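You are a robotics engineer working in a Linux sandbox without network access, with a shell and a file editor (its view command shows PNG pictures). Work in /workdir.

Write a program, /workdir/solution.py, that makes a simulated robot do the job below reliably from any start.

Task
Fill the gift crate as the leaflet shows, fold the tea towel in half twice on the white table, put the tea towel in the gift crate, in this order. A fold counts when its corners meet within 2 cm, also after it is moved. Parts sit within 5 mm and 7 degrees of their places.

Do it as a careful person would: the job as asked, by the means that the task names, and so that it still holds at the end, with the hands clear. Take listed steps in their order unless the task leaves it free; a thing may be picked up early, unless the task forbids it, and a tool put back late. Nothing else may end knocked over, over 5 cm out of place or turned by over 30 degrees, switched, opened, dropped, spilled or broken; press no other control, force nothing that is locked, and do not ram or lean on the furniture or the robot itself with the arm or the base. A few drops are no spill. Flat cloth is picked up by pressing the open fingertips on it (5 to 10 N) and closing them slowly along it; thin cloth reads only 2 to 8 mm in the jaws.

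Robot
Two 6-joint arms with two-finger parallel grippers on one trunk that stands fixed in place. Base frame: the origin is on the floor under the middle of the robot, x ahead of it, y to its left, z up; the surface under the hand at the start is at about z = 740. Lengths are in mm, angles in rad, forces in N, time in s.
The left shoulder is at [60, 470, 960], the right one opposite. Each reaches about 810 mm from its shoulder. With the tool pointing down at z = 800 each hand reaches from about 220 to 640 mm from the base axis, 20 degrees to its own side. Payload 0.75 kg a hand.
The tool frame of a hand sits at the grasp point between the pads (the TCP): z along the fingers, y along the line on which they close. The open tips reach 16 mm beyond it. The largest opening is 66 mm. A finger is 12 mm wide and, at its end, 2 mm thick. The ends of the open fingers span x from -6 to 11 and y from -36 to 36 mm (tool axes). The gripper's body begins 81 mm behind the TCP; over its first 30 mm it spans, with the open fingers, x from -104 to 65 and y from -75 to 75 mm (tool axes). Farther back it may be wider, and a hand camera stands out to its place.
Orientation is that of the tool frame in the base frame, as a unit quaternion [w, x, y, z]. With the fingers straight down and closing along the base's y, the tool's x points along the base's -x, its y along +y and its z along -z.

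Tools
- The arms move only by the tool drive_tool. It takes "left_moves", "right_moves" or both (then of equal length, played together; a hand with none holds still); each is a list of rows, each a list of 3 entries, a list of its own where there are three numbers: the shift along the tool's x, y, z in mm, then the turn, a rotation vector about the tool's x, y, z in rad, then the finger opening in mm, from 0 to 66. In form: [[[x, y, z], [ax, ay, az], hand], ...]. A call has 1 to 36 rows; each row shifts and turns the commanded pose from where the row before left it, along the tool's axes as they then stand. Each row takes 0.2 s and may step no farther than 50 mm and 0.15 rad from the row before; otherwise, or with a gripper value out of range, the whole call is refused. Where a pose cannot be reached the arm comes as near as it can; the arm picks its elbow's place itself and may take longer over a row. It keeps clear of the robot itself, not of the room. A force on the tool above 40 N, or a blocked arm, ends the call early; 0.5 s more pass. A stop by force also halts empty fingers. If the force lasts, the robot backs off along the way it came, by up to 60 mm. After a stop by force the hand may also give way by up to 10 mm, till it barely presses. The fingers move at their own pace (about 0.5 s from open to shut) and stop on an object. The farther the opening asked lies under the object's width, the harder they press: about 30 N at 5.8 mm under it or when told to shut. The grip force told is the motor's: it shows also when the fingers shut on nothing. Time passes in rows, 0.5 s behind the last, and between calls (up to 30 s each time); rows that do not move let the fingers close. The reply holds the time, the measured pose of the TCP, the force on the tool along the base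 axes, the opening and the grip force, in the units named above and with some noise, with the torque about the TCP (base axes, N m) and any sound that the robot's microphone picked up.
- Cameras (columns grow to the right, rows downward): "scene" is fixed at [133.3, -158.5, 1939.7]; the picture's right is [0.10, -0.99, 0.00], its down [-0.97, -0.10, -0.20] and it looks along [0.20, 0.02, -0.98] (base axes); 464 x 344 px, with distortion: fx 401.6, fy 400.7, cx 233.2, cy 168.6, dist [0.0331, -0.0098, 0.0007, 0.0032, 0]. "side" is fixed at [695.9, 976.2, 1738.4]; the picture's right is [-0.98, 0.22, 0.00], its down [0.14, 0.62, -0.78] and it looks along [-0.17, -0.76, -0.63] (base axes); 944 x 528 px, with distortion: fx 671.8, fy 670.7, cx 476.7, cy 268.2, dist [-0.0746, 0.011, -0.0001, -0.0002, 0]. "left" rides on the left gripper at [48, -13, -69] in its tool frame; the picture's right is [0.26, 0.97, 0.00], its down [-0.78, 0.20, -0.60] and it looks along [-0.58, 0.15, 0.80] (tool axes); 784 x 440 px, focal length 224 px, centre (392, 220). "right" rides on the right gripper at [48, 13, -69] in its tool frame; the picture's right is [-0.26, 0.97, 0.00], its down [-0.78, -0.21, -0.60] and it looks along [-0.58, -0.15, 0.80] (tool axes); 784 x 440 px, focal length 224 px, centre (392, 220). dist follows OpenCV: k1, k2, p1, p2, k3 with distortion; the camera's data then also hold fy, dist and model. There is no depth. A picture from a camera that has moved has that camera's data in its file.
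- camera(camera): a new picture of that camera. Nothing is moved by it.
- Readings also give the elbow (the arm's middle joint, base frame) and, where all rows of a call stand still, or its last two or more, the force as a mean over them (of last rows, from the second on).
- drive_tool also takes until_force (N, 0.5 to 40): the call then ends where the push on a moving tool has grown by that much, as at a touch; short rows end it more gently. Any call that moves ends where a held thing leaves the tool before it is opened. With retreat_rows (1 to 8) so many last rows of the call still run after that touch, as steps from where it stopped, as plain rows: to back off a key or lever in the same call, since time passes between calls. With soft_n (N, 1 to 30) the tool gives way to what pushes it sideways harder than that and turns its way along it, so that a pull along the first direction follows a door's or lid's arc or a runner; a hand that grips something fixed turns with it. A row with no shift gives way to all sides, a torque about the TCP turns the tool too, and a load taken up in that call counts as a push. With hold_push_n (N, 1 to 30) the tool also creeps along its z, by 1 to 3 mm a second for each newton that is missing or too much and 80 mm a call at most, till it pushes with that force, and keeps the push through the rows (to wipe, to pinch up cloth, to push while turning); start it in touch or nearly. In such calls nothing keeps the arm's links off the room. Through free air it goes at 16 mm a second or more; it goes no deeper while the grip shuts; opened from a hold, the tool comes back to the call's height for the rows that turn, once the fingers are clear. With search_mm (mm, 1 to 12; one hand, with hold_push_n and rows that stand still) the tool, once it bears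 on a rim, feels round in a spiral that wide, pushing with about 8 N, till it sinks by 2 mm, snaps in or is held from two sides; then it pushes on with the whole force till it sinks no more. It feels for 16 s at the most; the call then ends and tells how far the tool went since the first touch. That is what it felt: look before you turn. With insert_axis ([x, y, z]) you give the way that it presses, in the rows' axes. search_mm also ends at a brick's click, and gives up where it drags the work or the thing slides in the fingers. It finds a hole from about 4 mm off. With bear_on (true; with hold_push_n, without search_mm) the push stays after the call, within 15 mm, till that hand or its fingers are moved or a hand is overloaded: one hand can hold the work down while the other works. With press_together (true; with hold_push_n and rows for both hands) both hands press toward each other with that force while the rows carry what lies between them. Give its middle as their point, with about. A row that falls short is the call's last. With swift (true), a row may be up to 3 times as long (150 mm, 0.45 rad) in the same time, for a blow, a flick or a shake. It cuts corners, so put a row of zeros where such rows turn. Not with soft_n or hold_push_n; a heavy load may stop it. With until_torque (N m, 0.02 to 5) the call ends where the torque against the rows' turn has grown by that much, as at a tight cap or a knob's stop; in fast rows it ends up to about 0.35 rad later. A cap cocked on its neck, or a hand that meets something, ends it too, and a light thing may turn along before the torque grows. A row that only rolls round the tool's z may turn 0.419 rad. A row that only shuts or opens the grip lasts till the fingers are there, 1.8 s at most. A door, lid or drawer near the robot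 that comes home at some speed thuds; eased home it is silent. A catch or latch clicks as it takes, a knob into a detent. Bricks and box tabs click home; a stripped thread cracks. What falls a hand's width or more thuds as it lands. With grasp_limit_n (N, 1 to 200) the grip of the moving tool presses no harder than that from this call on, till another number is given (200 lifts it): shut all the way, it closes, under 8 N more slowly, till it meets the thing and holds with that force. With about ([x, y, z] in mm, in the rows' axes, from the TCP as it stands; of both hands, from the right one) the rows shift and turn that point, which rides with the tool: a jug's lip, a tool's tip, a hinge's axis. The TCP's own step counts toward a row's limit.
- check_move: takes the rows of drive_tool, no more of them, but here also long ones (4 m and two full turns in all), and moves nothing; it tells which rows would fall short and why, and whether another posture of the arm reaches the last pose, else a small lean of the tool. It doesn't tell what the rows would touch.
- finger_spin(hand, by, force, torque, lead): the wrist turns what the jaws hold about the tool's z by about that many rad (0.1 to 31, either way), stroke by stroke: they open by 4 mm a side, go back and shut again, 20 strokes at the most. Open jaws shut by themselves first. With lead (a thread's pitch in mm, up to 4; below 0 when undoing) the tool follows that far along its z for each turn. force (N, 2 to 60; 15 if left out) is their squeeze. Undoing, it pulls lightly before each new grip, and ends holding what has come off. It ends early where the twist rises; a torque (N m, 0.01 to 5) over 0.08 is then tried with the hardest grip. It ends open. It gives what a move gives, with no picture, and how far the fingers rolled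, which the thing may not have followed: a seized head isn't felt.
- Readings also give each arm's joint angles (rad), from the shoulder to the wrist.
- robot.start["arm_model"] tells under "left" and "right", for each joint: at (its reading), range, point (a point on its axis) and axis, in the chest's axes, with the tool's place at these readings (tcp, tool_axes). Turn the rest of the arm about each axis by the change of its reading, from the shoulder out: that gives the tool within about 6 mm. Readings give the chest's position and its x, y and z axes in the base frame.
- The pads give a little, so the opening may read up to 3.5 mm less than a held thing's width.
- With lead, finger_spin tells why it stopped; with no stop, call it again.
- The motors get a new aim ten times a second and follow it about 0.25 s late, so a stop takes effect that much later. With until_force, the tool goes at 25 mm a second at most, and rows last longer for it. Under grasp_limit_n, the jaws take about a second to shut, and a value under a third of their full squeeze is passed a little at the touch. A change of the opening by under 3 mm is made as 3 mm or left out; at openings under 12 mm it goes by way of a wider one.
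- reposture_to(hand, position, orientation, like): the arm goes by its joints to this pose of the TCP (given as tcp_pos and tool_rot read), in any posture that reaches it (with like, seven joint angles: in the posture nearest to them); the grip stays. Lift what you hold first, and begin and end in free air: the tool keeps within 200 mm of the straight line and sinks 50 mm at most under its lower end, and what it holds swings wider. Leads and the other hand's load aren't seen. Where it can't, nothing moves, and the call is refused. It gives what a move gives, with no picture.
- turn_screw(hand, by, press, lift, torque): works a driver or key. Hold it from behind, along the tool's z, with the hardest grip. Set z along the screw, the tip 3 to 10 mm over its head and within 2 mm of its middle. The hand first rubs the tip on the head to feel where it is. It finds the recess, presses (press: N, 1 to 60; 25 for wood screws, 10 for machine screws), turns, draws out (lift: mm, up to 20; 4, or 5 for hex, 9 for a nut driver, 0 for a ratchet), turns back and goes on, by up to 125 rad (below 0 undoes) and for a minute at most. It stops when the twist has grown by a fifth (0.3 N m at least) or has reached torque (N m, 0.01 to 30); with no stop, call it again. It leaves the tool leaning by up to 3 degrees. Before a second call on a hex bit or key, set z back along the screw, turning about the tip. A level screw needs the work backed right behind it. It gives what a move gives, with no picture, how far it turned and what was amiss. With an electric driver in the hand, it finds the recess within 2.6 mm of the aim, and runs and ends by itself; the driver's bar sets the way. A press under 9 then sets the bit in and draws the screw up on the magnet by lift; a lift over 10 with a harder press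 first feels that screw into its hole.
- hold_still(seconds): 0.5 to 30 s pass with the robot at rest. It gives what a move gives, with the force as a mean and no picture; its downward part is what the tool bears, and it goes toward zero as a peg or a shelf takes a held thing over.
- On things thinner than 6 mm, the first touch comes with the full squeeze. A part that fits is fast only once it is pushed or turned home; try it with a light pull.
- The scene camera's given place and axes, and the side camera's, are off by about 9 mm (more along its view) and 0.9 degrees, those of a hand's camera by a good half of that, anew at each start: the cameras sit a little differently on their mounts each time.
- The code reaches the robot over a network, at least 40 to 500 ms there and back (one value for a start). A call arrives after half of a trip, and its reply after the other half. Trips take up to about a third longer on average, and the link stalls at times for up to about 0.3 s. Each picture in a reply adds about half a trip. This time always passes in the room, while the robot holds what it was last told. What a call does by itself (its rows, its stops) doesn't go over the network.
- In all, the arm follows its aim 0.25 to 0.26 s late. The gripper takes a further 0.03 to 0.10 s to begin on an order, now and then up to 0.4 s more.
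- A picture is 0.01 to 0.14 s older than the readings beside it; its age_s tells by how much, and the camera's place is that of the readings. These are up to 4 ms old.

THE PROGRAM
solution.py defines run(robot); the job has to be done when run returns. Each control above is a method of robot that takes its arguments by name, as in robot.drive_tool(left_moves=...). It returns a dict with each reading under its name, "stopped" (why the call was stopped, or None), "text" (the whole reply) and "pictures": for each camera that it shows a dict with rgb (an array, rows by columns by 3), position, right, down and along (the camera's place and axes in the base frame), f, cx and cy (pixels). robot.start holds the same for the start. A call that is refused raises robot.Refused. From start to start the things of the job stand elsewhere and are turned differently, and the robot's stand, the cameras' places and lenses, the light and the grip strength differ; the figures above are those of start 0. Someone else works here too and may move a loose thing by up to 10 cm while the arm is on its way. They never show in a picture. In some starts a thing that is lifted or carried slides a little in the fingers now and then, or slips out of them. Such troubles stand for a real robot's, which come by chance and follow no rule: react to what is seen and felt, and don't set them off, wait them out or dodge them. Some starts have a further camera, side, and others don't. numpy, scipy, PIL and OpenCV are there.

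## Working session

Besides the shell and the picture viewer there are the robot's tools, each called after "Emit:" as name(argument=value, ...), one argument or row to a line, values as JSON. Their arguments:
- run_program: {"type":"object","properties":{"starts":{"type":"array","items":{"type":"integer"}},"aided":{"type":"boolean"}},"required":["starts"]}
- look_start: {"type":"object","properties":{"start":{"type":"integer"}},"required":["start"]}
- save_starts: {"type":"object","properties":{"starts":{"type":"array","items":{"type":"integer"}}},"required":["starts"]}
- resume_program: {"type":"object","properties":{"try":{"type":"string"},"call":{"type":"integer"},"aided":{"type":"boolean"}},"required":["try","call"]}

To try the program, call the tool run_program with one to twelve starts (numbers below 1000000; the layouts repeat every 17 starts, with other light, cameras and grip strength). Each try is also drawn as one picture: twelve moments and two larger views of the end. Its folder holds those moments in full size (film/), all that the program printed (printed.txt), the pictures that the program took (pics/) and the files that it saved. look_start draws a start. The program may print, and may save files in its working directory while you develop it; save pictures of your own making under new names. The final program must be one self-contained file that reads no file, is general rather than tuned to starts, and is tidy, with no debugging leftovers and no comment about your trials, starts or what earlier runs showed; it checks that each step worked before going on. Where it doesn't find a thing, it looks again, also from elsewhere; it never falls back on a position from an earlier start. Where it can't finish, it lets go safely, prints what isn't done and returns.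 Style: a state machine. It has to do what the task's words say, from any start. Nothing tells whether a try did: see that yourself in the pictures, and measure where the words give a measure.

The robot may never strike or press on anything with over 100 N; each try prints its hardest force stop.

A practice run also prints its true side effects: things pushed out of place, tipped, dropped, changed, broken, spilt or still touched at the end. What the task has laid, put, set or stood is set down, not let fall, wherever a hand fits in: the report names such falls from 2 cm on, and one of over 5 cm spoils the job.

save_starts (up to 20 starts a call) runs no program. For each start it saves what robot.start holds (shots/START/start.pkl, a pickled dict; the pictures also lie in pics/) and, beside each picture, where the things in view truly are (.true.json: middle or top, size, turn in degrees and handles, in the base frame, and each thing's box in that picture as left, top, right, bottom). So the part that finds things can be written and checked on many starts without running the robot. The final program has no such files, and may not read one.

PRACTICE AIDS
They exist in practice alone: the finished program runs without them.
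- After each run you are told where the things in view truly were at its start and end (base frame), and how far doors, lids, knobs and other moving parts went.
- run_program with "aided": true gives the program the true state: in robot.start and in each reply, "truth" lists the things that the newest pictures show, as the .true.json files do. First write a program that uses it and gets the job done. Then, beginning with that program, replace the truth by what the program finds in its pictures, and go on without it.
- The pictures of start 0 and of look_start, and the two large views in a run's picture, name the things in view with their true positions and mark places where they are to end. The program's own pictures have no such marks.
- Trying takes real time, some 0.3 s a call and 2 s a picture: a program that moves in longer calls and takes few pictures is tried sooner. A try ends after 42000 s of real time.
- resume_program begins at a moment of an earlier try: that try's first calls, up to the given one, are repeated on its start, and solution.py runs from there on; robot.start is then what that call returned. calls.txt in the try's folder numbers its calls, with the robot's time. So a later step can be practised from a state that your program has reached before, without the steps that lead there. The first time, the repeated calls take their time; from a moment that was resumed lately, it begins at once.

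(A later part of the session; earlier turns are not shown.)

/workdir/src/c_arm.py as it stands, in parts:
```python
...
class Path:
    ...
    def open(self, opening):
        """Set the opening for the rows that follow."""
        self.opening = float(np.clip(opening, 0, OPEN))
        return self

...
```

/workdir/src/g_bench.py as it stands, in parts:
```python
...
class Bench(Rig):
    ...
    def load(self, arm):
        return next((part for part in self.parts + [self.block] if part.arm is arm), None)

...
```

```bash
cd /workdir; cat src/c_arm.py src/d_rig.py; cat runs/035*/dbg.txt | cut -c1-260 | tail -60
```

```text
# --------------------------------------------------------------------------
# The arms: kinematics, shape, and the error between reading and true pose
# --------------------------------------------------------------------------

OPEN = 66.0
TIP = vec(3, 0, 16)  # middle of the fingertips in the tool frame
FLANGE = np.array([[0.0, 0, 1], [0, 1, 0], [-1, 0, 0]])

# One finger in the tool frame, y counted from its pad: straight edges and convex parts.
FINGER_EDGES = [((-2.1, 0.33, 14.7), (-23.6, 6.3, -44.7)), ((7.0, 0.1, 17.95), (-0.2, 0.0, 17.7)),
                ((14.9, 14.75, -12.0), (8.9, 2.35, 17.2)), ((8.0, 2.2, -21.9), (11.3, 4.2, -39.6)),
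                ((11.5, 5.9, -50.95), (2.0, 6.2, -50.75))]
FINGER_PARTS = [
    [(8, 0, 18), (-1, 0, 18), (9, 2, 17), (-1, 2, 17), (15, 15, -12), (-12, 15, -12),
     (19, 4, -37), (20, 24, -37), (-26, 7, -50), (-26, 25, -50)],
    [(x, y, z) for x, z in ((20, -36), (28, -44), (30, -50), (19, -80), (-26, -50), (-26, -80)) for y in (5, 27)]]
# The rest of the hand: rail, housing, camera and wrist.
PALM_PARTS = [box((-32, -75, -111), (24, 75, -81)),
              [(x, y, z) for x, z in ((-104, -97), (-114, -119), (-68, -138), (-32, -134), (-32, -108))
               for y in (-25, 25)],
              box((24, -22, -92), (65, 22, -68)), box((-38, -38, -220), (38, 38, -111))]

# Joint zeros, place and tilt of the arm's foot, and the camera's seat: how far each may be off.
ARM_SPREAD = np.r_[vec(0.8, 0.7, 0.7, 2.5, 1.8, 2.5) * DEG, 7, 7, 7, vec(0.15, 0.15) * DEG,
                   3.5, 3.5, 3.5, vec(0.35, 0.35, 0.35) * DEG]
# How far each joint trails its command, and what a stretched arm adds to that.
FRICTION = vec(2.4, 4.0, 6.6, 3.0, 4.0, 1.8) / 1000
STRETCH_FRICTION = vec(0, 9.7, 0, 0, 0, 0) / 1000
STRETCH_SAG = vec(0, 17, 11, 0, 0, 0) / 1000


class Arm:
    def __init__(self, side, start):
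        model = start["arm_model"][side]
        self.side = side
        self.outward = 1 if side == "left" else -1
        self.signs = vec(-self.outward, 1, 1, -self.outward, 1, -self.outward)
        points = np.array(model["point"])
        self.shoulder = points[1] + start["chest position"]
        self.upper, self.fore = norm(points[3] - points[1]), norm(points[5] - points[3])
        self.length = norm(model["tcp"] - points[5])
        self.limits = np.delete(np.array(model["range"]), 2, 0)
        at = np.delete(model["at"], 2) * self.signs
        elbow = points[3] - points[1]
        self.crook = math.atan2(elbow @ toward(at[0]), elbow[2]) - at[1]
        self.error = np.zeros(len(ARM_SPREAD))
        self.read(start)
        self.seat = inv(self.reading) @ camera_pose(start["pictures"][side])
        self.opening = min(self.width, OPEN)
        self.rest()

    def rest(self):
        """Take it that the arm is told to stay where it is."""
        self.command, self.aim = self.reading, self.solve(self.reading)
        self.trim, self.play = np.zeros(6), np.zeros(6)

    def read(self, reply):
        w, x, y, z = reply[self.side + "_tool_rot"]
        self.reading = pose(reply[self.side + "_tcp_pos"], Rotation.from_quat([x, y, z, w]).as_matrix())
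        self.joints = np.delete(reply[self.side + "_joint angles"], 2) * self.signs
        self.force = np.array(reply[self.side + "_force"])
        self.width = reply[self.side + "_width"]

    def links(self, q):
        """Elbow, wrist and tool pose for joint angles."""
        R = rot(q[0] * UP)
        elbow = self.shoulder + R @ rot((q[1] + self.crook) * EY)[:, 2] * self.upper
        R = R @ rot((q[1] + q[2] - math.pi / 2) * EY)
        wrist = elbow + R[:, 0] * self.fore
        R = R @ rot(q[3] * EX) @ rot(q[4] * EY)
        return elbow, wrist, pose(wrist + R[:, 0] * self.length, R @ rot(q[5] * EX) @ FLANGE)

    def solve(self, T):
        """Joint angles for a tool pose as it is read, or for the nearest one in reach."""
        w = T[:3, 3] - T[:3, 2] * self.length - self.shoulder
        d, rise = min(max(norm(w), 100), self.upper + self.fore - 1), math.asin(w[2] / norm(w))
        lift = rise + math.acos((self.upper ** 2 + d * d - self.fore ** 2) / (2 * self.upper * d))
        pitch = math.acos((self.fore ** 2 + d * d - self.upper ** 2) / (2 * self.fore * d)) - rise
        M = (rot(heading(w) * UP) @ rot(pitch * EY)).T @ T[:3, :3] @ FLANGE.T
        return vec(heading(w), math.pi / 2 - lift - self.crook, pitch + lift + self.crook,
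                   math.atan2(M[1, 0], -M[2, 0]), math.acos(min(1, M[0, 0])), math.atan2(M[0, 1], M[0, 2]))

    def foot(self, error):
        return pose(self.shoulder) @ twist(np.r_[error[6:11], 0]) @ pose(-self.shoulder)

    def deviation(self, q, error):
        """The motion that takes the pose read at these joint angles to the true one."""
        return self.foot(error) @ self.links(q + error[:6])[2] @ inv(self.links(q)[2])

    def joints_for(self, T):
        """The joint readings with which the tool is truly at T."""
        return self.solve(inv(self.foot(self.error)) @ T) - self.error[:6]

    def pose_at(self, q):
        return self.foot(self.error) @ self.links(q + self.error[:6])[2]

    def strain(self, T):
        """How awkward it is to hold the tool at T; infinite where it is out of easy reach."""
        spare = self.upper + self.fore - norm(T[:3, 3] - T[:3, 2] * self.length - self.shoulder - self.error[6:9])
        if not 8 < spare < 470:
            return math.inf
        q = self.joints_for(T)
        if q[4] < 0.22 or (q < self.limits[:, 0] + 0.04).any() or (q > self.limits[:, 1] - 0.04).any():
            return math.inf
        return 3 * ramp(spare, 90, 8) ** 2 + 2 * ramp(q[4], 0.7, 0.22) ** 2 + (q[3] / 2) ** 2 + (q[5] / 3) ** 4

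    def between(self, A, B, step, eased=False):
        """Poses after A up to B, about `step` mm apart, with the joints turning evenly and no hump on the way."""
        q0, q1 = self.joints_for(A), self.joints_for(B)

        def at(s):
            T = self.pose_at(q0 + (q1 - q0) * s)
            return shifted(T, (A[2, 3] + (B[2, 3] - A[2, 3]) * s - T[2, 3]) * UP)
        track = [at(s) for s in np.linspace(0, 1, 7)]
        effort = 6 * max(max(norm(g[:3]), 300 * norm(g[3:])) for g in map(gap, track, track[1:]))
        pace = np.ones(math.ceil(effort / step + 0.01))
        pace = np.r_[0.4, pace, 0.4] if eased else pace
        return [at(s) for s in pace.cumsum() / pace.sum()]

    @property
    def pose(self):
        return self.deviation(self.joints, self.error) @ self.reading

    @property
    def goal(self):
        """The true pose that the arm was last sent to."""
        return self.pose_at(self.aim)

    @property
    def camera(self):
        return nudged(self.seat, self.error[11:])

    def parts(self):
        """Convex parts of the whole arm as it stands."""
        elbow, wrist, _ = self.links(self.joints)
        cube, T = box((-36,) * 3, (36,) * 3), self.pose
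        return ([apply(T, part) for part in fingers(FINGER_PARTS, self.width) + PALM_PARTS]
                + [np.vstack([elbow + cube, end + cube]) for end in (wrist, self.shoulder)])


def fingers(shapes, width):
    """Shapes of one finger, placed for both fingers at an opening."""
    return [(np.array(shape) + EY * width / 2) * (1, side, 1) for side in (-1, 1) for shape in shapes]


@functools.lru_cache(None)
def hand(opening):
    return Solid(*fingers(FINGER_PARTS, opening), *PALM_PARTS)


class Path:
    """Rows for one arm, given as true poses. Each joint is led by as much as its friction holds it back."""

    def __init__(self, arm):
        self.arm, self.rows = arm, []
        self.end, self.opening = arm.goal, arm.opening
        self.trim, self.play, self.wanted = arm.trim, arm.play, arm.aim + arm.trim

    def add(self, T):
        arm = self.arm
        aim = arm.joints_for(T)
        self.play = np.clip(self.play + (aim + self.trim - self.wanted) / 0.0008, -1, 1)
        self.end, self.wanted = T, aim + self.trim
        stretch = norm((T[:3, 3] - 100 * T[:3, 2] - arm.shoulder)[:2]) / 500
        lead = self.play * (FRICTION + stretch * STRETCH_FRICTION) - stretch * STRETCH_SAG
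        self.rows.append((arm.links(self.wanted + lead)[2], self.opening, aim, self.trim, self.play))
        return self

    def correct(self, gain=1.0, height=True):
        """Make up for what the arm stands off its goal; with height false, only sideways."""
        arm = self.arm
        goal = arm.goal if height else pose(at_height(arm.goal[:3, 3], arm.pose[2, 3]), arm.goal[:3, :3])
        self.trim = np.clip(self.trim + gain * (arm.joints_for(goal) - arm.joints_for(arm.pose)), -0.05, 0.05)
        return self

    def open(self, opening):
        """Set the opening for the rows that follow."""
        self.opening = float(np.clip(opening, 0, OPEN))
        return self

    def wait(self, rows):
        for _ in range(rows):
            self.add(self.end)
        return self

    def line(self, T, step=40.0, rows=None):
        """Straight to T, at most `step` mm a row. A correction fades on the way."""
        first, way = self.end, gap(self.end, T)
        rows = rows or math.ceil(max(norm(way[:3]) / step, norm(way[3:]) / min(0.13, step / 150), 1))
        for i in range(rows):
            self.trim = self.trim * (1 - 0.8 * ramp(norm(way[:3]), 70, 130)) ** (1 / rows)
            self.add(nudged(first, way * (i + 1) / rows))
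        return self

    def glide(self, T, point, rows):
        """To T with a point of the tool going straight, and the joints turning about evenly."""
        q0, q1, begin, end = *map(self.arm.joints_for, (self.end, T)), apply(self.end, point), apply(T, point)
        for s in np.arange(1, rows + 1) / rows:
            turned = self.arm.pose_at(q0 + (q1 - q0) * s)
            self.trim = self.trim * (1 - 0.8 * ramp(norm(end - begin), 70, 130)) ** (1 / rows)
            self.add(shifted(turned, begin + (end - begin) * s - apply(turned, point)))
        return self

    def by(self, d, step=40.0):
        return self.line(shifted(self.end, d), step)

    def swing(self, T, step=100.0):
        """To T with all joints turning evenly."""
        track, trim = self.arm.between(self.end, T, step, eased=True), self.trim
        for i, place in enumerate(track, 1):
            self.trim = trim * (1 - i / len(track))
            self.add(place)
        return self


# --------------------------------------------------------------------------
# Calibration while working: every sighting of a standing thing ties the cameras together
# --------------------------------------------------------------------------

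SCENE_SPREAD = np.r_[6, 6, 10, vec(0.6, 0.6, 0.6) * DEG]
SIGHTING_NOISE = np.r_[0.6, 0.6, 0.6, vec(0.15, 0.15, 0.15) * DEG]


class Unknown:
    def __init__(self, size):
        self.error = np.zeros(size)


class Landmark(Unknown):
    """A thing that stands level and still."""

    def __init__(self, place, yaw):
        super().__init__(3)
        self.first, self.turn = level(place, yaw), pose()

    def placed(self, error):
        return nudged(self.first, vec(error[0], error[1], 0, 0, 0, error[2]))

    @property
    def pose(self):
        return self.placed(self.error) @ self.turn


class Survey:
    """Least squares over the `error` of all that is registered."""

    def __init__(self):
        self.slots, self.spread, self.facts = {}, np.zeros(0), []

    def register(self, owner, spread):
        self.slots[owner] = np.arange(len(spread)) + len(self.spread)
        self.spread = np.r_[self.spread, spread]
        return owner

    def landmark(self, T, z=TABLE):
        return self.register(Landmark(at_height(T[:3, 3], z), heading(T[:3, 0])), (60, 60, 0.3))

    def add(self, owners, residual):
        """Add a fact: residual(*errors of the owners) should be zero, with unit variance."""
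        self.facts.append({"owners": owners, "residual": residual, "at": None})
        for _ in range(3):
            self.solve()

    def linearise(self, fact, index, x):
        cuts = np.cumsum([len(owner.error) for owner in fact["owners"]])[:-1]
        values = [fact["residual"](*np.split(y * self.spread[index], cuts))
                  for y in np.vstack([x, x + 1e-3 * np.eye(len(x))])]
        fact.update(at=x, value=values[0], slope=(np.array(values[1:]) - values[0]).T / 1e-3)

    def solve(self):
        x = np.concatenate([owner.error for owner in self.slots]) / self.spread
        normal, pull = np.eye(len(x)), -x
        for fact in self.facts:
            index = np.concatenate([self.slots[owner] for owner in fact["owners"]])
            fresh = fact["at"] is None
            if fresh or abs(x[index] - fact["at"]).max() > 0.4:
                self.linearise(fact, index, x[index])
            miss = fact["value"] + fact["slope"] @ (x[index] - fact["at"])
            weight = 0.1 if fresh else 1 / (1 + miss @ miss / 25)
            normal[np.ix_(index, index)] += weight * fact["slope"].T @ fact["slope"]
            pull[index] -= weight * fact["slope"].T @ miss
        x = (x + np.linalg.solve(normal, pull)) * self.spread
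        for owner, index in self.slots.items():
            owner.error = x[index]


def whitener(info, vague, noise):
    """The matrix that scales a miss to unit variance; the rows of `noise` are further errors of a fit."""
    covariance = np.linalg.inv(info + np.diag(vague ** -2.0)) + noise.T @ noise
    return np.linalg.inv(np.linalg.cholesky(covariance))


# --------------------------------------------------------------------------
# The robot: moving and looking in true coordinates
# --------------------------------------------------------------------------

class Trouble(Exception):
    """A step did not work."""


class Rig:
    def __init__(self, robot):
        self.robot = robot
        self.survey, self.tints = Survey(), collections.defaultdict(list)
        self.left, self.right = self.arms = [Arm(side, robot.start) for side in ("left", "right")]
        self.scene = self.survey.register(Unknown(6), SCENE_SPREAD)
        for arm in self.arms:
            self.survey.register(arm, ARM_SPREAD)
            self.anchor(arm)
            self.seat_camera(self.view(arm, robot.start["pictures"][arm.side]), 1.0)

    def anchor(self, arm):
        """The fingertips lie within some millimetres of where they are read."""
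        q, tip = arm.joints, arm.reading[:3, 3]
        self.survey.add([arm], lambda error: (apply(arm.deviation(q, error), tip) - tip) / 5)

    def seat_camera(self, view, scale=0.3):
        """Learn from the fingers in a picture how the hand's camera sits."""
        arm = view.arm
        seat = arm.camera
        outline = np.concatenate([pieces(a, b, 5) for a, b in FINGER_EDGES])
        one, other = fingers([outline], arm.width)
        edges = np.concatenate([one, other[:, ::-1]])
        fit = EdgeFit(View(view.picture, seat), lambda x: apply(seat @ inv(nudged(seat, x)), edges),
                      LIGHTER, ARM_SPREAD[11:] * scale, contrast=0.1)
        if fit.share > 0.5:
            found = nudged(seat, fit.x)
            scaled = whitener(3 * fit.info, 10 * ARM_SPREAD[11:], np.diag(0.03 * ARM_SPREAD[11:]))
            self.survey.add([arm], lambda error: scaled @ gap(found, nudged(arm.seat, error[11:])))

    def view(self, arm, picture, alone=False):
        view = View(picture, tints=self.tints[arm])
        told = view.T
        view.arm, view.picture = arm, picture
        if arm is None:
            view.owner, view.placed = self.scene, lambda error: nudged(told, error)
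        else:
            q, reading = arm.joints, told @ inv(arm.seat)
            view.owner = arm
            view.placed = lambda error: arm.deviation(q, error) @ reading @ nudged(arm.seat, error[11:])
            arm.reading = reading
        view.T = view.placed(view.owner.error)
        for other in [arm] if alone else self.arms:
            view.hidden |= view.cover(other.parts()[:4 if other is arm else None], 1 if arm is None else 2)
        return view

    def look(self, arm=None, alone=False):
        """A new picture from an arm's camera, or from the scene camera; `alone` if the other arm hides nothing."""
        name = "scene" if arm is None else arm.side
        return self.view(arm, self.robot.camera(camera=name)["pictures"][name], alone)

    def sighted(self, view, mark, fit):
        """Tell the survey that a rigid fit in this view shows the landmark."""
        blur = np.r_[(fit.pose[:3, 3] - view.eye) * 0.8 / fit.size, 0, 0, 0]
        scaled = whitener(fit.info, np.r_[50, 50, 50, 0.3, 0.3, 0.3], np.vstack([np.diag(SIGHTING_NOISE), blur]))
        quarters = round(heading((inv(mark.first) @ fit.pose)[:3, 0]) / (math.pi / 2))
        before, after = inv(fit.pivot) @ view.T, level((0, 0, 0), quarters * math.pi / 2) @ inv(fit.pose) @ fit.pivot
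        placed = view.placed

        def residual(camera_error, mark_error):
            return scaled @ gap(np.eye(4), before @ inv(placed(camera_error)) @ mark.placed(mark_error) @ after)
        self.survey.add([view.owner, mark], residual)
        corrected = view.placed(view.owner.error)
        fit.pose, view.T = corrected @ inv(view.T) @ fit.pose, corrected

    def run(self, *paths, **options):
        """Play paths together. Returns None, or why they were stopped; the paths then keep the rows that are left."""
        paths = [path for path in paths if path.rows]
        total = max((len(path.rows) for path in paths), default=0)
        for first in range(0, total, 36):
            moves, swift = {}, False
            for path in paths:
                arm, rows = path.arm, []
                for i in range(first, min(first + 36, total)):
                    before = arm.command
                    arm.command, arm.opening, arm.aim, arm.trim, arm.play = path.rows[min(i, len(path.rows) - 1)]
                    step = inv(before) @ arm.command
                    shift, turn = step[:3, 3], rotvec(step[:3, :3])
                    swift |= norm(shift) > 49.9 or norm(turn) > 0.149
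                    rows.append([np.round(shift, 4).tolist(), np.round(turn, 6).tolist(), arm.opening])
                moves[arm.side + "_moves"] = rows
            reply = self.robot.drive_tool(**moves, **options, **({"swift": True} if swift else {}))
            for arm in self.arms:
                arm.read(reply)
            if reply["stopped"]:
                dbg('STOP', reply["stopped"])  # DEV
                row = re.search(r"row (\d+)", reply["stopped"])
                for path in paths:
                    path.arm.rest()
                    path.rows = path.rows[first + (int(row[1]) - 1 if row else 36):] or path.rows[-1:]
                return reply["stopped"]
            if "out of reach" in reply["text"]:
                dbg('STOP', re.search(".*out of reach.*", reply["text"])[0])  # DEV
                for path in paths:
                    self.align(path.arm)
                if any(norm(gap(path.end, path.arm.pose)[:3]) > 20 for path in paths):
                    return "it is out of reach"
        return None

    def align(self, arm):
        """Send the arm to where it is by an absolute pose, so that its commanded pose is known."""
        x, y, z, w = Rotation.from_matrix(arm.reading[:3, :3]).as_quat()
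        like = np.insert(arm.joints * arm.signs, 2, 0)
        reply = self.robot.reposture_to(hand=arm.side, position=arm.reading[:3, 3].tolist(),
                                        orientation=[w, x, y, z], like=like.tolist())
        arm.rest()
        arm.read(reply)

    def settle(self, *arms, within=1.5, tries=2):
        """Make up for sag and friction until the arms stand at their goals."""
        for _ in range(tries):
            dbg('   off', *[g6(gap(arm.goal, arm.pose)) for arm in arms])  # DEV
            astray = [arm for arm in arms if norm(gap(arm.pose, arm.goal) * (1, 1, 0.5, 50, 50, 100)) > within]
            if not astray:
                return
            self.move(*(Path(arm).correct().wait(1) for arm in astray))

    def move(self, *paths, **options):
        stopped = self.run(*paths, **options)
        if stopped:
            raise Trouble(stopped)
[2 628s]   drew [2.0, 1.4] [358. 158. 800.] [356. -64. 804.] | [ 252. -100.  741.] [272. 192. 746.] [346. 175. 780.] [344. -79. 783.]
[2 628s]   aim ('left', array([331., 164., 742.]), -93, 7) ('right', array([311., -82., 743.]), 87, 14)
[4 630s]   corner left True [272. 190.] -46 0 true [-0.  2.  5.]
[5 630s]   corner right True [ 256. -102.] 44 3 true [-4.  2.  1.]
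[5 630s]   aim ('left', array([313., 164., 742.]), -93, 7) ('right', array([293., -83., 743.]), 87, 14)
[6 632s]    off [ 2.9 -2.3  4.  -0.7 -0.3  0.2] [ 1.7  4.2  6.1  0.7 -0.7  0. ]
[10 636s]   opened [ 6.  -2.7  4.1 -0.4 -0.6 -0.1] [ 6.   2.3  3.5  1.  -0.2 -0.2] [ 251. -100.  741.] [275. 193. 743.] [271. 188. 743.] [255. -94. 744.] [7, 6, 293, 282, 288, 287]
[13 638s] FOLDED [251. -99. 741.] [275. 193. 743.] [271. 187. 743.] [ 255. -102.  744.] [5, 7, 292, 289, 286, 295]
[15 642s]   sides [212.2109375, 304.0941467285156]
[17 645s]   corner right True [ 252. -103.] 38 7 true [-1.  4.  1.]
[19 648s]   corner right True [ 462. -117.] 133 2 true [-207.   15.    4.]
[20 651s]   aim ('left', array([283., -67., 744.]), -15, 21) ('right', array([437., -80., 743.]), -4, 7)
[21 653s]   route left [57, 168, 289, 374, 416, 224]
[23 656s]    off [ 1.7 -3.4  9.4 -0.8 -0.6 -0.1] [ 2.5  5.   7.5  0.9 -0.5  0.1]
[27 661s]    film (29.8, array([278.9, -82.1, 743.9]), 8) (34.8, array([ 435.8, -103.5,  742.5]), 21) [254. -96. 743.] [279. 189. 744.] [275. 182. 743.] [261. -95. 745.]
[30 663s]    film (16.8, array([280.1, -78.1, 743.4]), 17) (21.0, array([437.8, -96.2, 742.5]), 6) [258. -85. 741.] [280. 188. 744.] [276. 181. 743.] [265. -85. 746.]
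[32 666s]   pressed (8.0, array([-1., -4.,  0.]), 9) (10.0, array([ 2., -5., -1.]), 10) [260. -73. 742.] [280. 188. 744.] [276. 181. 743.] [268. -72. 746.]
[35 668s]   lifted [8.0, 10.0] [263. -67. 768.] [280. 189. 744.] [276. 182. 743.] [269. -67. 774.]
[36 672s]   drew [8.0, 9.6] [ 280.    8. 1068.] [ 434.   -7. 1071.] | [435. -52. 889.] [375.  -1. 748.] [250.  37. 811.] [ 266.    7. 1068.]
[37 674s]   drew [8.0, 9.8] [ 293.   43. 1070.] [ 421.  -42. 1071.] | [387. -86. 888.] [365. -26. 744.] [268.  75. 816.] [ 279.   48. 1071.]
[38 676s]   drew [7.8, 9.6] [ 321.   68. 1069.] [ 395.  -69. 1071.] | [ 339. -107.  884.] [347. -33. 741.] [316. 113. 817.] [ 311.   77. 1071.]
[39 678s] STOP stopped in row 4 (left hand): the held thing left the tool; the commanded pose is now the measured one
[39 678s] Traceback (most recent call last):
  File "solution.py", line 2625, in guarded
    try: f()
         ~^^
  File "solution.py", line 2395, in turn_towel
    self.draw([middle + half, middle - half])
    ~~~~~~~~~^^^^^^^^^^^^^^^^^^^^^^^^^^^^^^^^
  File "solution.py", line 2034, in draw
    self.play(*(path.wait(rest) for path in paths))
    ~~~~~~~~~^^^^^^^^^^^^^^^^^^^^^^^^^^^^^^^^^^^^^^
  File "solution.py", line 2014, in play
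    raise Trouble("it has left the fingers")
<run_path>.Trouble: it has left the fingers
```

```bash
cd /workdir; cat > tmp/lg.py <<'E'
import pickle,sys,glob
import numpy as np
run=glob.glob('runs/%s*'%sys.argv[1])[0]; lo,hi=map(int,sys.argv[2].split('-'))
f=open(run+'/log.pkl','rb')
while True:
    try: n,name,kw,r,t=pickle.load(f)
    except Exception: break
    if lo<=n<=hi and name!='camera':
        print(n,name,{k:([round(x[2],1) for x in v] if 'moves' in k else v) for k,v in kw.items()},'->',r.get('time_s'),r.get('stopped'),[ (r.get(s+'_width'),r.get(s+'_grasp_force'),r.get(s+'_force')) for s in('left','right')])
        if len(sys.argv)>3: print('    ',r['text'][:300].replace('\n',' | '))
E
python3 tmp/lg.py 035 22-38; echo; grep -n "pressed\|lifted\|film" runs/034*/dbg.txt | cut -c1-200; python3 tmp/lg.py 034 22-32
```

```text
22 drive_tool {'left_moves': [47.0, 47.0, 47.0, 47.0, 47.0], 'swift': True} -> 654.8 None [(46.4, 0.0, [-1.6, 8.0, 1.4]), (45.0, 0.0, [-4.0, -4.7, -0.3])]
23 drive_tool {'left_moves': [47.0, 47.0, 47.0], 'right_moves': [45.0, 45.0, 45.0]} -> 656.1 None [(46.4, 0.1, [-1.3, -2.4, 2.2]), (45.0, 0.2, [1.0, 0.9, 1.2])]
24 drive_tool {'left_moves': [47.0], 'right_moves': [45.0]} -> 657.3 None [(46.4, 0.1, [-1.0, 4.6, 2.0]), (45.0, 0.1, [0.5, 0.0, 1.7])]
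25 drive_tool {'left_moves': [47.0, 47.0, 47.0, 47.0, 47.0, 47.0, 47.0, 47.0, 47.0, 43.0, 39.0, 35.0, 31.0], 'right_moves': [45.0, 45.0, 45.0, 45.0, 45.0, 45.0, 45.0, 41.0, 37.0, 33.0, 33.0, 33.0, 33.0]} -> 660.6 None [(29.8, 0.1, [1.2, -7.0, 8.1]), (34.8, 6.4, [-10.6, -12.3, 20.6])]
28 drive_tool {'left_moves': [27.0, 23.0, 19.0], 'right_moves': [29.0, 25.0, 21.0]} -> 662.9 None [(16.8, 0.8, [-2.0, 4.8, 17.1]), (21.0, 2.5, [-0.2, -1.2, 6.0])]
31 drive_tool {'left_moves': [15.0, 0.0], 'right_moves': [17.0, 0.0]} -> 665.3 None [(8.0, 10.4, [2.8, -8.4, 8.3]), (10.0, 33.2, [-4.6, -6.3, 7.1])]
32 drive_tool {'left_moves': [0.0], 'right_moves': [0.0]} -> 666.2 None [(8.0, 10.0, [2.3, -8.8, 8.7]), (10.0, 33.1, [-3.5, -6.1, 9.6])]
33 drive_tool {'left_moves': [0.0, 0.0, 0.0, 0.0, 0.0, 0.0], 'right_moves': [0.0, 0.0, 0.0, 0.0, 0.0, 0.0]} -> 668.2 None [(8.0, 9.4, [-0.4, -0.7, -3.3]), (10.0, 33.2, [1.0, 0.5, -3.2])]
36 drive_tool {'left_moves': [0.0, 0.0, 0.0, 0.0, 0.0, 0.0, 0.0, 0.0, 0.0, 0.0, 0.0, 0.0], 'right_moves': [0.0, 0.0, 0.0, 0.0, 0.0, 0.0, 0.0, 0.0, 0.0, 0.0, 0.0, 0.0]} -> 672.4 None [(8.0, 10.4, [0.0, -0.4, -1.8]), (9.6, 32.3, [0.6, 0.4, -3.1])]
37 drive_tool {'left_moves': [0.0, 0.0, 0.0, 0.0], 'right_moves': [0.0, 0.0, 0.0, 0.0]} -> 674.0 None [(8.0, 10.4, [2.8, -5.6, 2.9]), (9.8, 32.1, [4.0, 4.9, 1.5])]
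38 drive_tool {'left_moves': [0.0, 0.0, 0.0, 0.0], 'right_moves': [0.0, 0.0, 0.0, 0.0]} -> 675.8 None [(7.8, 9.9, [-1.7, 4.0, -2.4]), (9.6, 32.2, [3.3, 3.6, 0.3])]

17:[25 661s]   pressed (7.6, array([ 0., -4.,  0.]), 1) (8.4, array([ 1., -4., -0.]), 8) [260. -70. 741.] [281. 186. 744.] [276. 179. 742.] [267. -71. 742.]
18:[28 664s]   lifted [2.8, 3.6] [262. -62. 768.] [281. 186. 744.] [276. 179. 742.] [271. -64. 773.]
43:[60 716s]   pressed (2.8, array([ 4., -4., -1.]), 11) [297. 122. 746.] [273. 126. 741.] [297. 143. 743.] [287. 119. 744.]
44:[62 719s]   lifted [2.8] [296. 123. 746.] [272. 127. 741.] [297. 144. 743.] [286. 120. 744.]
22 drive_tool {'left_moves': [47.0, 47.0, 47.0, 47.0, 47.0], 'swift': True} -> 654.9 None [(47.4, 0.1, [-2.7, 8.7, 0.9]), (44.8, 0.0, [-4.0, -4.4, 1.2])]
23 drive_tool {'left_moves': [47.0, 47.0, 47.0], 'right_moves': [45.0, 45.0, 45.0]} -> 656.2 None [(47.4, 0.2, [0.8, -0.4, 1.8]), (44.8, 0.1, [-0.2, 0.0, 2.0])]
24 drive_tool {'left_moves': [47.0], 'right_moves': [45.0]} -> 657.2 None [(47.4, 0.1, [-1.0, 1.7, 0.9]), (44.8, 0.1, [0.6, -0.6, 2.6])]
25 drive_tool {'left_moves': [47.0, 47.0, 47.0, 47.0, 47.0, 47.0, 43.0, 39.0, 35.0, 31.0, 27.0, 23.0, 19.0, 15.0, 0.0], 'right_moves': [45.0, 45.0, 45.0, 45.0, 45.0, 45.0, 41.0, 37.0, 33.0, 29.0, 25.0, 21.0, 17.0, 0.0, 0.0]} -> 661.4 None [(7.6, 31.9, [3.1, -9.1, 1.2]), (8.4, 6.6, [-4.8, -5.3, 7.6])]
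26 drive_tool {'left_moves': [0.0, 0.0, 0.0, 0.0, 0.0], 'right_moves': [0.0, 0.0, 0.0, 0.0, 0.0]} -> 663.7 None [(2.8, 33.0, [1.7, -3.8, -3.3]), (3.6, 32.1, [0.7, 0.2, -3.0])]
29 drive_tool {'left_moves': [0.0, 0.0, 0.0, 0.0, 0.0, 0.0, 0.0, 0.0, 0.0, 0.0, 0.0, 0.0], 'right_moves': [0.0, 0.0, 0.0, 0.0, 0.0, 0.0, 0.0, 0.0, 0.0, 0.0, 0.0, 0.0]} -> 667.8 None [(2.8, 33.3, [0.4, -0.5, -2.9]), (3.4, 32.0, [1.6, 1.1, -1.3])]
30 drive_tool {'left_moves': [0.0, 0.0, 0.0, 0.0], 'right_moves': [0.0, 0.0, 0.0, 0.0]} -> 669.5 None [(2.8, 33.2, [3.7, -6.2, 1.9]), (3.4, 32.3, [4.0, 5.7, 0.8])]
31 drive_tool {'left_moves': [0.0, 0.0, 0.0, 0.0], 'right_moves': [0.0, 0.0, 0.0, 0.0]} -> 671.2 None [(2.8, 32.7, [3.5, -6.1, 2.0]), (3.4, 32.2, [4.6, 4.7, 1.4])]
32 drive_tool {'left_moves': [0.0, 0.0, 0.0, 0.0], 'right_moves': [0.0, 0.0, 0.0, 0.0]} -> 672.9 None [(2.8, 33.1, [-3.7, 4.8, -3.0]), (3.4, 31.8, [3.8, 5.2, 2.6])]
```

```bash
cd /workdir; python3 tmp/lg.py 035 39-41 v; cat > tmp/wf.py <<'E'
import pickle,sys,glob,collections
for run in sorted(glob.glob('runs/0[1-3]*')):
    if int(run[5:8])<15: continue
    try: f=open(run+'/log.pkl','rb')
    except Exception: continue
    told={'left':66,'right':66}; seq={'left':[],'right':[]}; out=[]
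    while True:
        try: n,name,kw,r,t=pickle.load(f)
        except Exception: break
        if name!='drive_tool': continue
        for s in told:
            if kw.get(s+'_moves'): told[s]=kw[s+'_moves'][-1][2]
            if told[s]==0: seq[s].append((n,r[s+'_width'],round(r[s+'_grasp_force'])))
            elif seq[s]:
                q=seq[s]; seq[s]=[]
                if len(q)>2 and (q[2][2]<22 or 3.7<q[2][1]<4.3 or 6<q[2][1]<15): out.append((s[0],q[0][0],[x[1:] for x in q[:4]],q[-1][1:]))
    if out: print(run[5:],*out[:4],sep='\n   ')
E
python3 tmp/wf.py | head -120
```

```text
39 drive_tool {'left_moves': [0.0, 0.0, 0.0, 0.0], 'right_moves': [0.0, 0.0, 0.0, 0.0]} -> 678.0 stopped in row 4 (left hand): the held thing left the tool; the commanded pose is now the measured one [(0.0, 25.1, [1.8, -1.9, 2.2]), (9.6, 31.5, [-0.6, -0.7, -0.7])]
     time_s: 678.0 | left_tcp_pos: [352.1, 80.2, 1080.5] | left_tool_rot: [0.16, 0.772, 0.615, -0.013] | left_force: [1.8, -1.9, 2.2] | left_moment: [0.09, 0.1, -0.01] | left_width: 0.0 | left_grasp_force: 25.1 | left_joint angles: [0.922, 0.227, 0.0, 1.239, 0.017, 1.353, -0.876] | left_elbow: [136.1, 369.9, 1238.9] | rig
015_start20
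   ('r', 14, [(2.8, 6), (2.5, 5), (3.0, 7)], (3.0, 7))
   ('r', 41, [(2.5, 6), (2.5, 5), (2.5, 5)], (2.5, 5))
017_start30
   ('l', 9, [(2.9, 9), (2.6, 8), (2.6, 8), (2.6, 9)], (2.6, 8))
   ('l', 37, [(4.5, 3), (0.0, 16), (0.0, 17)], (0.0, 17))
   ('l', 46, [(2.9, 9), (2.7, 8), (2.7, 8), (2.7, 8)], (2.7, 8))
018_start43
   ('l', 384, [(2.8, 4), (2.5, 4), (3.5, 6), (3.0, 5)], (3.2, 6))
018_start51
   ('l', 328, [(7.8, 10), (6.0, 4), (5.4, 2), (2.7, 30)], (2.4, 29))
021_start40
   ('l', 32, [(12.5, 22), (3.1, 9), (3.1, 9), (3.1, 8)], (3.1, 9))
021_start74
   ('l', 32, [(6.9, 28), (5.9, 24), (3.0, 15), (3.0, 15)], (3.0, 15))
   ('r', 177, [(5.6, 7), (5.0, 6), (5.0, 5)], (5.0, 5))
021_start91
   ('l', 32, [(3.4, 10), (3.4, 10), (3.4, 10), (3.6, 10)], (3.4, 10))
022_start104
   ('r', 323, [(14.6, 0), (2.9, 4), (2.7, 4), (2.7, 4)], (2.7, 4))
   ('r', 363, [(6.8, 7), (6.3, 5), (6.3, 4), (6.1, 4)], (2.9, 33))
022_start105
   ('r', 291, [(2.0, 7), (2.0, 6), (2.0, 6), (2.0, 6)], (2.0, 7))
   ('l', 312, [(8.2, 33), (4.4, 21), (4.4, 21), (4.2, 21)], (4.2, 21))
022_start107
   ('r', 115, [(7.9, 22), (8.8, 22), (9.5, 22), (9.5, 22)], (9.5, 22))
   ('r', 140, [(7.7, 22), (9.5, 22), (9.5, 22), (9.5, 22)], (9.5, 22))
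022_start108
   ('l', 33, [(4.9, 21), (4.9, 21), (4.9, 21), (4.9, 22)], (4.9, 20))
   ('r', 45, [(4.9, 21), (4.9, 21), (4.9, 21), (4.9, 21)], (4.9, 21))
   ('r', 78, [(43.9, 21), (43.9, 21), (43.9, 21), (43.9, 21)], (43.9, 21))
   ('l', 111, [(44.1, 21), (44.1, 21), (44.1, 21), (44.1, 21)], (44.1, 21))
022_start111
   ('l', 34, [(5.1, 20), (5.1, 20), (5.1, 20), (5.1, 20)], (5.1, 20))
   ('r', 46, [(5.1, 20), (5.1, 20), (5.1, 21), (5.1, 20)], (5.1, 19))
   ('r', 82, [(44.0, 20), (44.0, 20), (44.0, 20), (44.0, 20)], (44.0, 20))
   ('r', 109, [(44.0, 20), (44.0, 20), (44.0, 20), (44.0, 20)], (44.0, 19))
022_start117
   ('l', 33, [(5.2, 20), (4.9, 20), (4.9, 20), (4.9, 20)], (5.2, 20))
   ('r', 46, [(5.2, 20), (5.2, 20), (5.2, 20), (4.9, 20)], (4.9, 21))
   ('r', 77, [(44.1, 20), (44.1, 20), (44.1, 20), (44.1, 20)], (44.1, 20))
   ('r', 114, [(44.1, 20), (44.1, 20), (44.1, 20), (44.1, 21)], (44.1, 20))
023_start102
   ('r', 29, [(3.6, 12), (3.2, 11), (2.4, 8), (2.4, 8)], (2.4, 8))
025_start102
   ('l', 87, [(8.0, 9), (0.0, 20), (0.0, 20)], (0.0, 20))
   ('l', 96, [(8.4, 7), (4.0, 33), (4.0, 33), (4.0, 32)], (4.0, 32))
032_start102
   ('l', 82, [(2.4, 15), (2.4, 14), (2.4, 14), (2.4, 15)], (2.4, 14))
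```

```bash
cd /workdir; cat tmp/tipv.py; python3 tmp/tipv.py 035 2 26-35
```

```text
"tipv.py run ncols lo-hi ... : crops round the fingertips"
import sys;sys.path.insert(0,'/workdir')
from lib0 import *
ims=[]
for a in sys.argv[3:]:
    lo,hi=map(int,a.split('-'))
    for f in sorted(glob.glob('runs/%s/im/*t.png'%sys.argv[1])):
        n=f.split('/')[-1]
        if lo<=int(n.split('_')[0])<=hi:
            im=rd(f)[40:280,245:545];im=np.clip(im*min(2,200/np.percentile(im,90)),0,255).astype(np.uint8).copy();cv2.putText(im,n[:-4],(3,15),0,.5,(255,255,0),1);ims.append(im)
save('tmp/a.png',grid(ims,int(sys.argv[2])))Traceback (most recent call last):
  File "/workdir/tmp/tipv.py", line 11, in <module>
    save('tmp/a.png',grid(ims,int(sys.argv[2])))
                     ~~~~^^^^^^^^^^^^^^^^^^^^^^
  File "/workdir/lib0.py", line 11, in grid
    h=max(i.shape[0] for i in ims);w=max(i.shape[1] for i in ims)
ValueError: max() iterable argument is empty
```

View /workdir/tmp/a.png

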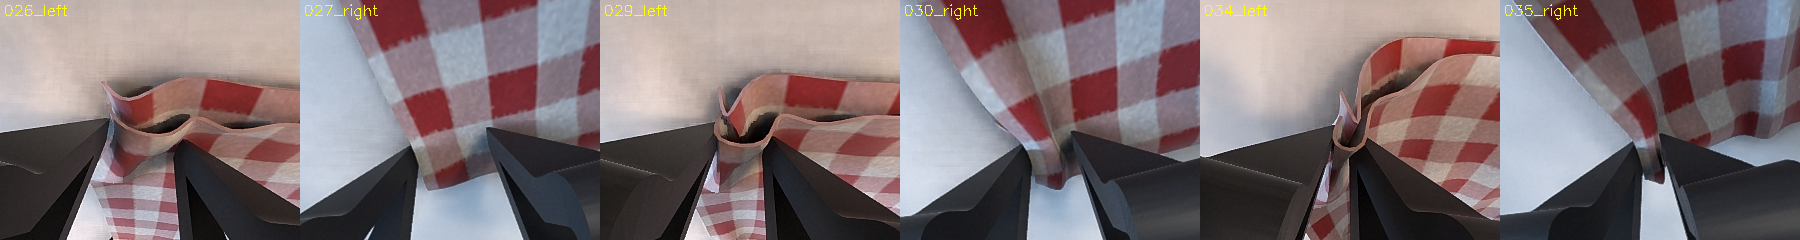

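```bash
cd /workdir; cat exp/q2.py; cat src/g_bench.py
```

```text
def straddle(f, arm, edge, away, bite, depth, drop, share, step, out=9):
    b = f.bench; W = bite + out
    P = Pinch(edge - bite * away, [heading(away) + math.pi / 2 * (1 if away[1] < 0 else -1)], W, away, drop); T = f.aim({arm: P})[arm]
    steps = {arm: [(shifted(opened(T, P, o), share * (W - max(o, 4)) * away), o) for o in (*np.arange(W, 13, -step), 0)]}
    b.go(arm, shifted(steps[arm][0][0], 40 * UP), W)
    (p,) = f.pressing(steps, depth)
    try:
        if step < 6:
            h = copy.copy(p); k = len(p.rows) - 4; h.rows, p.rows = p.rows[:k], p.rows[k:]; f.play(h); b.look(arm)
        f.play(p.wait(1))
    except Trouble: f.play(Path(arm).open(0).wait(1))
    b.look(arm); I = [0, 3] if away[1] < 0 else [1, 2]
    a = (arm.width, g6(gap(steps[arm][-1][0], arm.pose))[:3].round(), round(arm.force[2]), *(own()[I] + (3, -2, 0) - edge))
    b.run(Path(arm).line(shifted(T, 25 * UP), 12).by(45 * UP - 15 * away, 25).wait(2)); b.look(arm); h = own()[I, 2] - 740
    b.run(Path(arm).line(shifted(T, 25 * UP), 25).line(shifted(T, 1 * UP), 12).open(W).add(shifted(T, 1 * UP + 12 * away)).by(40 * UP, 14)); b.look(arm)
    dbg('RES', *a, '| held', h, arm.width, '| after', *(own()[I] + (3, -2, 0) - edge))
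def trials(job):
    f, b = job.folder, job.bench
    f.first_fold()
    for t in ((36, 3, 2.6, 0.5, 20), (36, 3, 2.0, 0, 4), (36, 4, 2.0, 1, 4), (36, 3, 2.0, 0, 14), (46, 3, 2.0, 0.5, 4), (36, 7, 1.0, 0.5, 4)):
        for s in (-1, 1):
            C = own() + (3, -2, 0); I = [0, 3] if s < 0 else [1, 2]; dbg('TRIAL', 'RL'[s > 0], t, 'top-low', (C[I[1]] - C[I[0]])[:2] * (1, s))
            straddle(f, f.left, vec(C[I, 0].max() + 28, s * (s * C[I, 1]).max(), 740), s * EY, *t)
def run(robot):
    job = restore(robot, '022_start102', 339); job.bench.look(); guarded(lambda: trials(job))


# --------------------------------------------------------------------------
# The bench: what stands where, and moving and looking among it
# --------------------------------------------------------------------------

WORK_AREA, CELL = ((190, -680), (810, 520)), 3.0
FLOOR = floor_plan(*WORK_AREA, CELL, TABLE)


def near(T, reach):
    return T[:2, 3] - reach, T[:2, 3] + reach


def at_floor(grid, points):
    """The values under points of a grid that is laid out like FLOOR."""
    return sample(grid, (np.asarray(points) - FLOOR[0, 0])[:, 1::-1] / CELL)


def standing(T, z=TABLE):
    return level(at_height(T[:3, 3], z), heading(T[:3, 0]))


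def table_edges(view):
    """Where the white table ends toward the robot, and on the left."""
    light = np.nan_to_num(view.read(view.shades.min(-1), FLOOR), nan=-3)
    x, y = FLOOR[:, 0, 0], FLOOR[0, :, 1]
    along_x = np.percentile(light[:, abs(y) < 330], 70, axis=1)
    along_y = np.percentile(light[abs(x - 460) < 150], 70, axis=0)
    rise, fall = (ndimage.gaussian_filter1d(np.exp(profile), 2, order=1) for profile in (along_x, along_y))
    return x[(rise * (x < 340)).argmax()], y[(fall * (y > 250)).argmin()]


class Bench(Rig):
    def __init__(self, robot):
        super().__init__(robot)
        self.parts = leaflet_parts()
        self.block = Part("block", BLOCK, (0, 0), 0, TWOFOLD,
                          [Grip((0, 0, 13), 0, lean, 44, abs(lean - 20) / 30) for lean in (0, 15, 30)])
        self.marks = {}  # model: landmark, for the things that stand still
        self.fixtures = {}  # model: pose, for the holder and the leaflet
        self.heap = None  # the room that the crumpled towel takes up
        self.edges = None  # the table's near x and its left y

    @property
    def crate(self):
        return self.marks[CRATE].pose

    def other(self, arm):
        return self.left if arm is self.right else self.right

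    def nearest(self, point):
        return self.left if point[1] > 0 else self.right

    def ground(self, point):
        """The height of what a thing at this point rests on."""
        return TABLE + Crate.FLOOR * (abs(apply(inv(self.crate), point)[:2]).max() < Crate.INNER)

    def forget(self, part):
        """The part, with its stand, no longer serves as a landmark."""
        self.marks = {model: mark for model, mark in self.marks.items() if part.model not in model.members}

    def load(self, arm):
        return next((part for part in self.parts + [self.block] if part.arm is arm), None)

    def things(self, without=None):
        """The rigid things on the table, each with its pose."""
        found = list(self.fixtures.items())
        found += [(part.model, part.pose) for part in self.parts + [self.block]
                  if part.pose is not None and part is not without and not part.packed]
        if CRATE in self.marks:
            found += [(CRATE, self.crate)] + [(part.model, self.crate @ part.home) for part in self.parts if part.packed]
        return found

    def obstacles(self, without=None):
        return [(ROOM, pose())] + self.things(without)

    def surroundings(self, arm):
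        """All that an arm has to pass: the obstacles, the towel, and the other arm with its load."""
        other = self.other(arm)
        found, load = self.obstacles() + [(hand(round(other.width)), other.pose)], self.load(other)
        found += [(Solid(other.parts()[-2]), pose())]
        found += [] if self.heap is None else [(self.heap, pose())]
        return found + ([] if load is None else [(load.model, other.pose @ load.in_hand)])

    def free_space(self, things):
        """For each point of FLOOR, how far it is from these things and from the table's edges."""
        free = ((FLOOR[..., 0] > self.edges[0]) & (FLOOR[..., 1] < self.edges[1])).astype(np.uint8)
        for solid, T in things:
            cells = (apply(T, solid.points) - FLOOR[0, 0])[:, 1::-1] / CELL
            cv2.fillConvexPoly(free, cv2.convexHull(cells.round().astype(np.int32)), 0)
        return ndimage.distance_transform_edt(free) * CELL

    def way(self, arm, T, opening=None):
        return route(arm, T, arm.opening if opening is None else opening, self.load(arm), self.surroundings(arm))

    def go(self, arm, T, opening=None):
        self.move(self.way(arm, T, opening))

    def aside(self, arm):
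        """The way to a place where the arm covers nothing."""
        return self.way(arm, pose((280, 690 * arm.outward, 990), downward(0.3 * arm.outward)))

    def park(self):
        self.move(*map(self.aside, self.arms))

    def make_way(self, arm, T, reach):
        if norm(arm.pose[:3, 3] - T[:3, 3]) < reach:
            self.move(self.aside(arm))

    def squeeze(self, arm, opening):
        self.move(Path(arm).open(opening).wait(1))

    def withdraw(self, arm, d, step=12.0):
        """Go straight by d, as far as that is in reach."""
        ends = [shifted(arm.goal, share * d) for share in (1, 0.6, 0.3)]
        self.move(Path(arm).line(next((T for T in ends if arm.strain(T) < math.inf), ends[-1]), step))

    def peek(self, arm, point, distance, yaw=0.0, lean=0.25):
        self.go(arm, gaze(arm, point, distance, yaw, lean), OPEN)
        return self.look(arm)

    def mark(self, model, view, fit):
        self.marks[model] = self.survey.landmark(fit.pose)
        self.sighted(view, self.marks[model], fit)

    def recognise(self, view, model, shift=4.0, turn=0.015):
        """Look for a standing thing where it was, and learn from it. Tells whether it shows there."""
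        pivot = None if view.arm is None else pose(view.arm.pose[:3, 3])
        fit = model.fit(view, self.marks[model].pose, shift, turn, pivot)
        seen = fit.merit > 0.5 and fit.used.mean() > (0.15 if model is CRATE else 0.5)
        dbg('  rec', view.arm and view.arm.side, model.colour, len(model.parts), fit.count, fit.merit, g6(fit.x)) if fit.count else 0  # DEV
        if seen:
            self.sighted(view, self.marks[model], fit)
        return seen

    def observe(self, view, first=None):
        """Learn from all the standing things in a view, beginning with one that may be far off."""
        if view.arm is not None and view.arm.width > 50:
            self.seat_camera(view)
        if first is None or self.recognise(view, first, 7.0, 0.035):
            for model in [model for model in self.marks if model is not first]:
                self.recognise(view, model)

    def search(self, find, arm=None, last=None):
        """Look for a thing where it was last, then from above, then from all around. Gives view and fit."""
        def views():
            if arm is not None:
                yield self.peek(arm, at_height(last[:3, 3], TABLE), 330), near(last, 150)
            self.park()
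            yield self.look(), WORK_AREA
            for x, y in itertools.product((620, 380), (330, 110, -110, -330, -550)):
                seeker, other = self.arms if y > 0 else self.arms[::-1]
                if not self.load(seeker):
                    self.move(self.aside(other))
                    yield self.peek(seeker, vec(x, y, TABLE), 380), near(pose((x, y, 0)), 230)
        for view, area in views():
            fit = find(view, *area)
            dbg('  search', view.arm and view.arm.side, fit and fit.merit, fit and fit.pose[:3, 3])  # DEV
            if fit is not None:
                return view, fit
        raise Trouble("it is nowhere to be seen")

    def acquire(self, arm, model, find, distance):
        """First sight of a landmark by a hand whose camera may still be off by some degrees."""
        place = self.marks[model].pose
        for yaw, lean in ((0, 0.1), (0.5, 0.3), (-0.5, 0.3)):
            view = self.peek(arm, place[:3, 3], distance, yaw, lean)
            rough = find(view, *near(place, 90))
            guesses = [place]
            if rough is not None:
                turn = wrap(heading(rough.pose[:3, 0]) - heading(place[:3, 0]), math.pi / 2)
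                guesses.append(level(rough.pose[:3, 3], heading(place[:3, 0]) + turn))
            fit = max((model.fit(view, guess, shift, 0.05, pose(pivot[:3, 3])) for guess in guesses
                       for shift, pivot in ((18, arm.pose), (10, guess))), key=lambda fit: fit.merit)
            dbg('  acquire', arm.side, rough and rough.merit, fit.count, fit.merit, g6(fit.x))  # DEV
            if fit.merit > 0.45 and fit.used.mean() > 0.4:
                return view, fit
        raise Trouble("the hand's camera does not show it")

    def locate_crate(self):
        """Find the crate and which way it faces, and calibrate the right arm on it."""
        def weigh(view, fit):
            pivot = None if view.arm is None else pose(view.arm.pose[:3, 3])
            first = fit.pose @ QUARTERS[-round(heading((inv(mark.first) @ fit.pose)[:3, 0]) / (math.pi / 2))]
            fits = [CRATE.fit(view, first @ turn, 2, 0.008, pivot) for turn in QUARTERS]
            best = max(fits, key=lambda fit: fit.merit)
            dbg('  crate', fit.count, [round(f.merit, 2) for f in fits], g6(fit.x))  # DEV
            if best.merit > 0.5:
                self.sighted(view, mark, best)
            merits[:] += [fit.merit for fit in fits]
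            mark.turn = QUARTERS[merits.argmax()]
        self.marks.pop(CRATE, None)
        view, fit = self.search(find_crate)
        mark, merits = self.survey.landmark(fit.pose), np.zeros(4)
        self.marks[CRATE] = mark
        weigh(view, fit)
        weigh(*self.acquire(self.right, CRATE, find_crate, 330))
        for distance, yaw, lean in ((280, 0.7, 0.5), (250, 1.6, 0.1), (250, -0.6, -0.1), (220, -1.5, 0.5)):
            view = self.peek(self.right, self.crate[:3, 3], distance, yaw, lean)
            self.seat_camera(view)
            weigh(view, CRATE.fit(view, self.crate, 7, 0.035, pose(self.right.pose[:3, 3])))

    def follow_crate(self):
        """See from above whether the crate has been moved."""
        self.park()
        view, before = self.masked(self.look()), self.crate
        fit = find_crate(view, *near(before, 130))
        if fit is not None:
            turned = min((fit.pose @ turn for turn in QUARTERS), key=lambda T: norm(gap(before, T)[3:]))
            dbg('  follow', g6(gap(before, turned)))  # DEV
            if norm(gap(before, turned) * (1, 1, 0, 0, 0, 150)) > 8:
                self.mark(CRATE, view, CRATE.fit(view, standing(turned), (4, 4, 1), 0.012))

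    def masked(self, view, without=None):
        """The view with all the parts hidden that are packed or held."""
        view, placed = copy.copy(view), []
        for part in self.parts:
            if part is not without and (part.packed or part.arm is not None):
                T = self.crate @ part.home if part.packed else part.arm.pose @ part.in_hand
                placed += [apply(T, piece) for piece in part.model.parts]
        view.hidden = view.hidden | view.cover(placed, 3)
        return view

    def towel_pixels(self, view):
        """The largest patches of red checks in a view, as a mask."""
        jars = view.cover([apply(T, model.points) for model, T in self.things() if model in JARS.values()], 3)
        red = (view.shades @ vec(1, -1.8, 0.8) > 0.11) & (view.shades[..., 0] > -1.9) & (view.hidden | jars == 0)
        labels, count = ndimage.label(red, np.ones((3, 3)))
        sizes = np.r_[0, np.bincount(labels.ravel())[1:]]
        return (ndimage.binary_fill_holes((sizes > max(150, sizes.max() / 6))[labels]) > view.hidden).astype(np.uint8)

    def towel_points(self, view, area=WORK_AREA, cell=CELL, z=TABLE + 2):
        """The points of a level grid that the towel covers."""
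        plan = floor_plan(*area, cell, z)
        return plan[sample(255 * self.towel_pixels(view), view.project(plan)) > 127]

    def look_at_crate(self, arm):
        """A view of the crate, in which it lies exactly where it is thought to stand. Follows it if it has slid."""
        view = self.look(arm)
        bare = self.masked(view)
        fit = CRATE.fit(bare, self.crate, (4, 4, 2), 0.012, pose(arm.pose[:3, 3]))
        dbg('  crate', arm.side, fit.count, fit.merit, g6(fit.x))  # DEV
        if fit.count >= 15 and fit.score > 0.38:
            if arm is self.right and (norm(fit.x[:2]) > 2.5 or abs(fit.x[5]) > 0.012):
                self.mark(CRATE, bare, fit)
            else:
                self.sighted(bare, self.marks[CRATE], fit)
            view.T = bare.T if arm is self.right else self.crate @ inv(fit.pose) @ bare.T
        elif fit.count >= 15 and arm is self.right:
            raise Trouble("the crate is not where it was")
        return view

    def check_load(self, part, *views):
        """Make sure that the hand still holds the part, and measure how."""
        arm = part.arm
        if not part.grip.fits(arm.width):
            raise Trouble("it is not in the fingers")
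        belief = Belief(arm.pose @ part.in_hand, (2, 0.6, 2), (0.015, 0.05, 0.015), arm.pose @ pose(TIP - 6 * UP))
        for view in views or [self.look(arm)]:
            fit = part.model.refit(self.masked(view, part), belief, self.crate if views else None)
            dbg('  load', view.arm.side, part.name, arm.width, fit.count, fit.merit, g6(fit.x), 'err', err(part, fit.pose), rel_err(self, part, fit.pose))  # DEV
            if fit.merit > 0.35:
                belief = fit
        part.in_hand = inv(arm.pose) @ belief.pose
```

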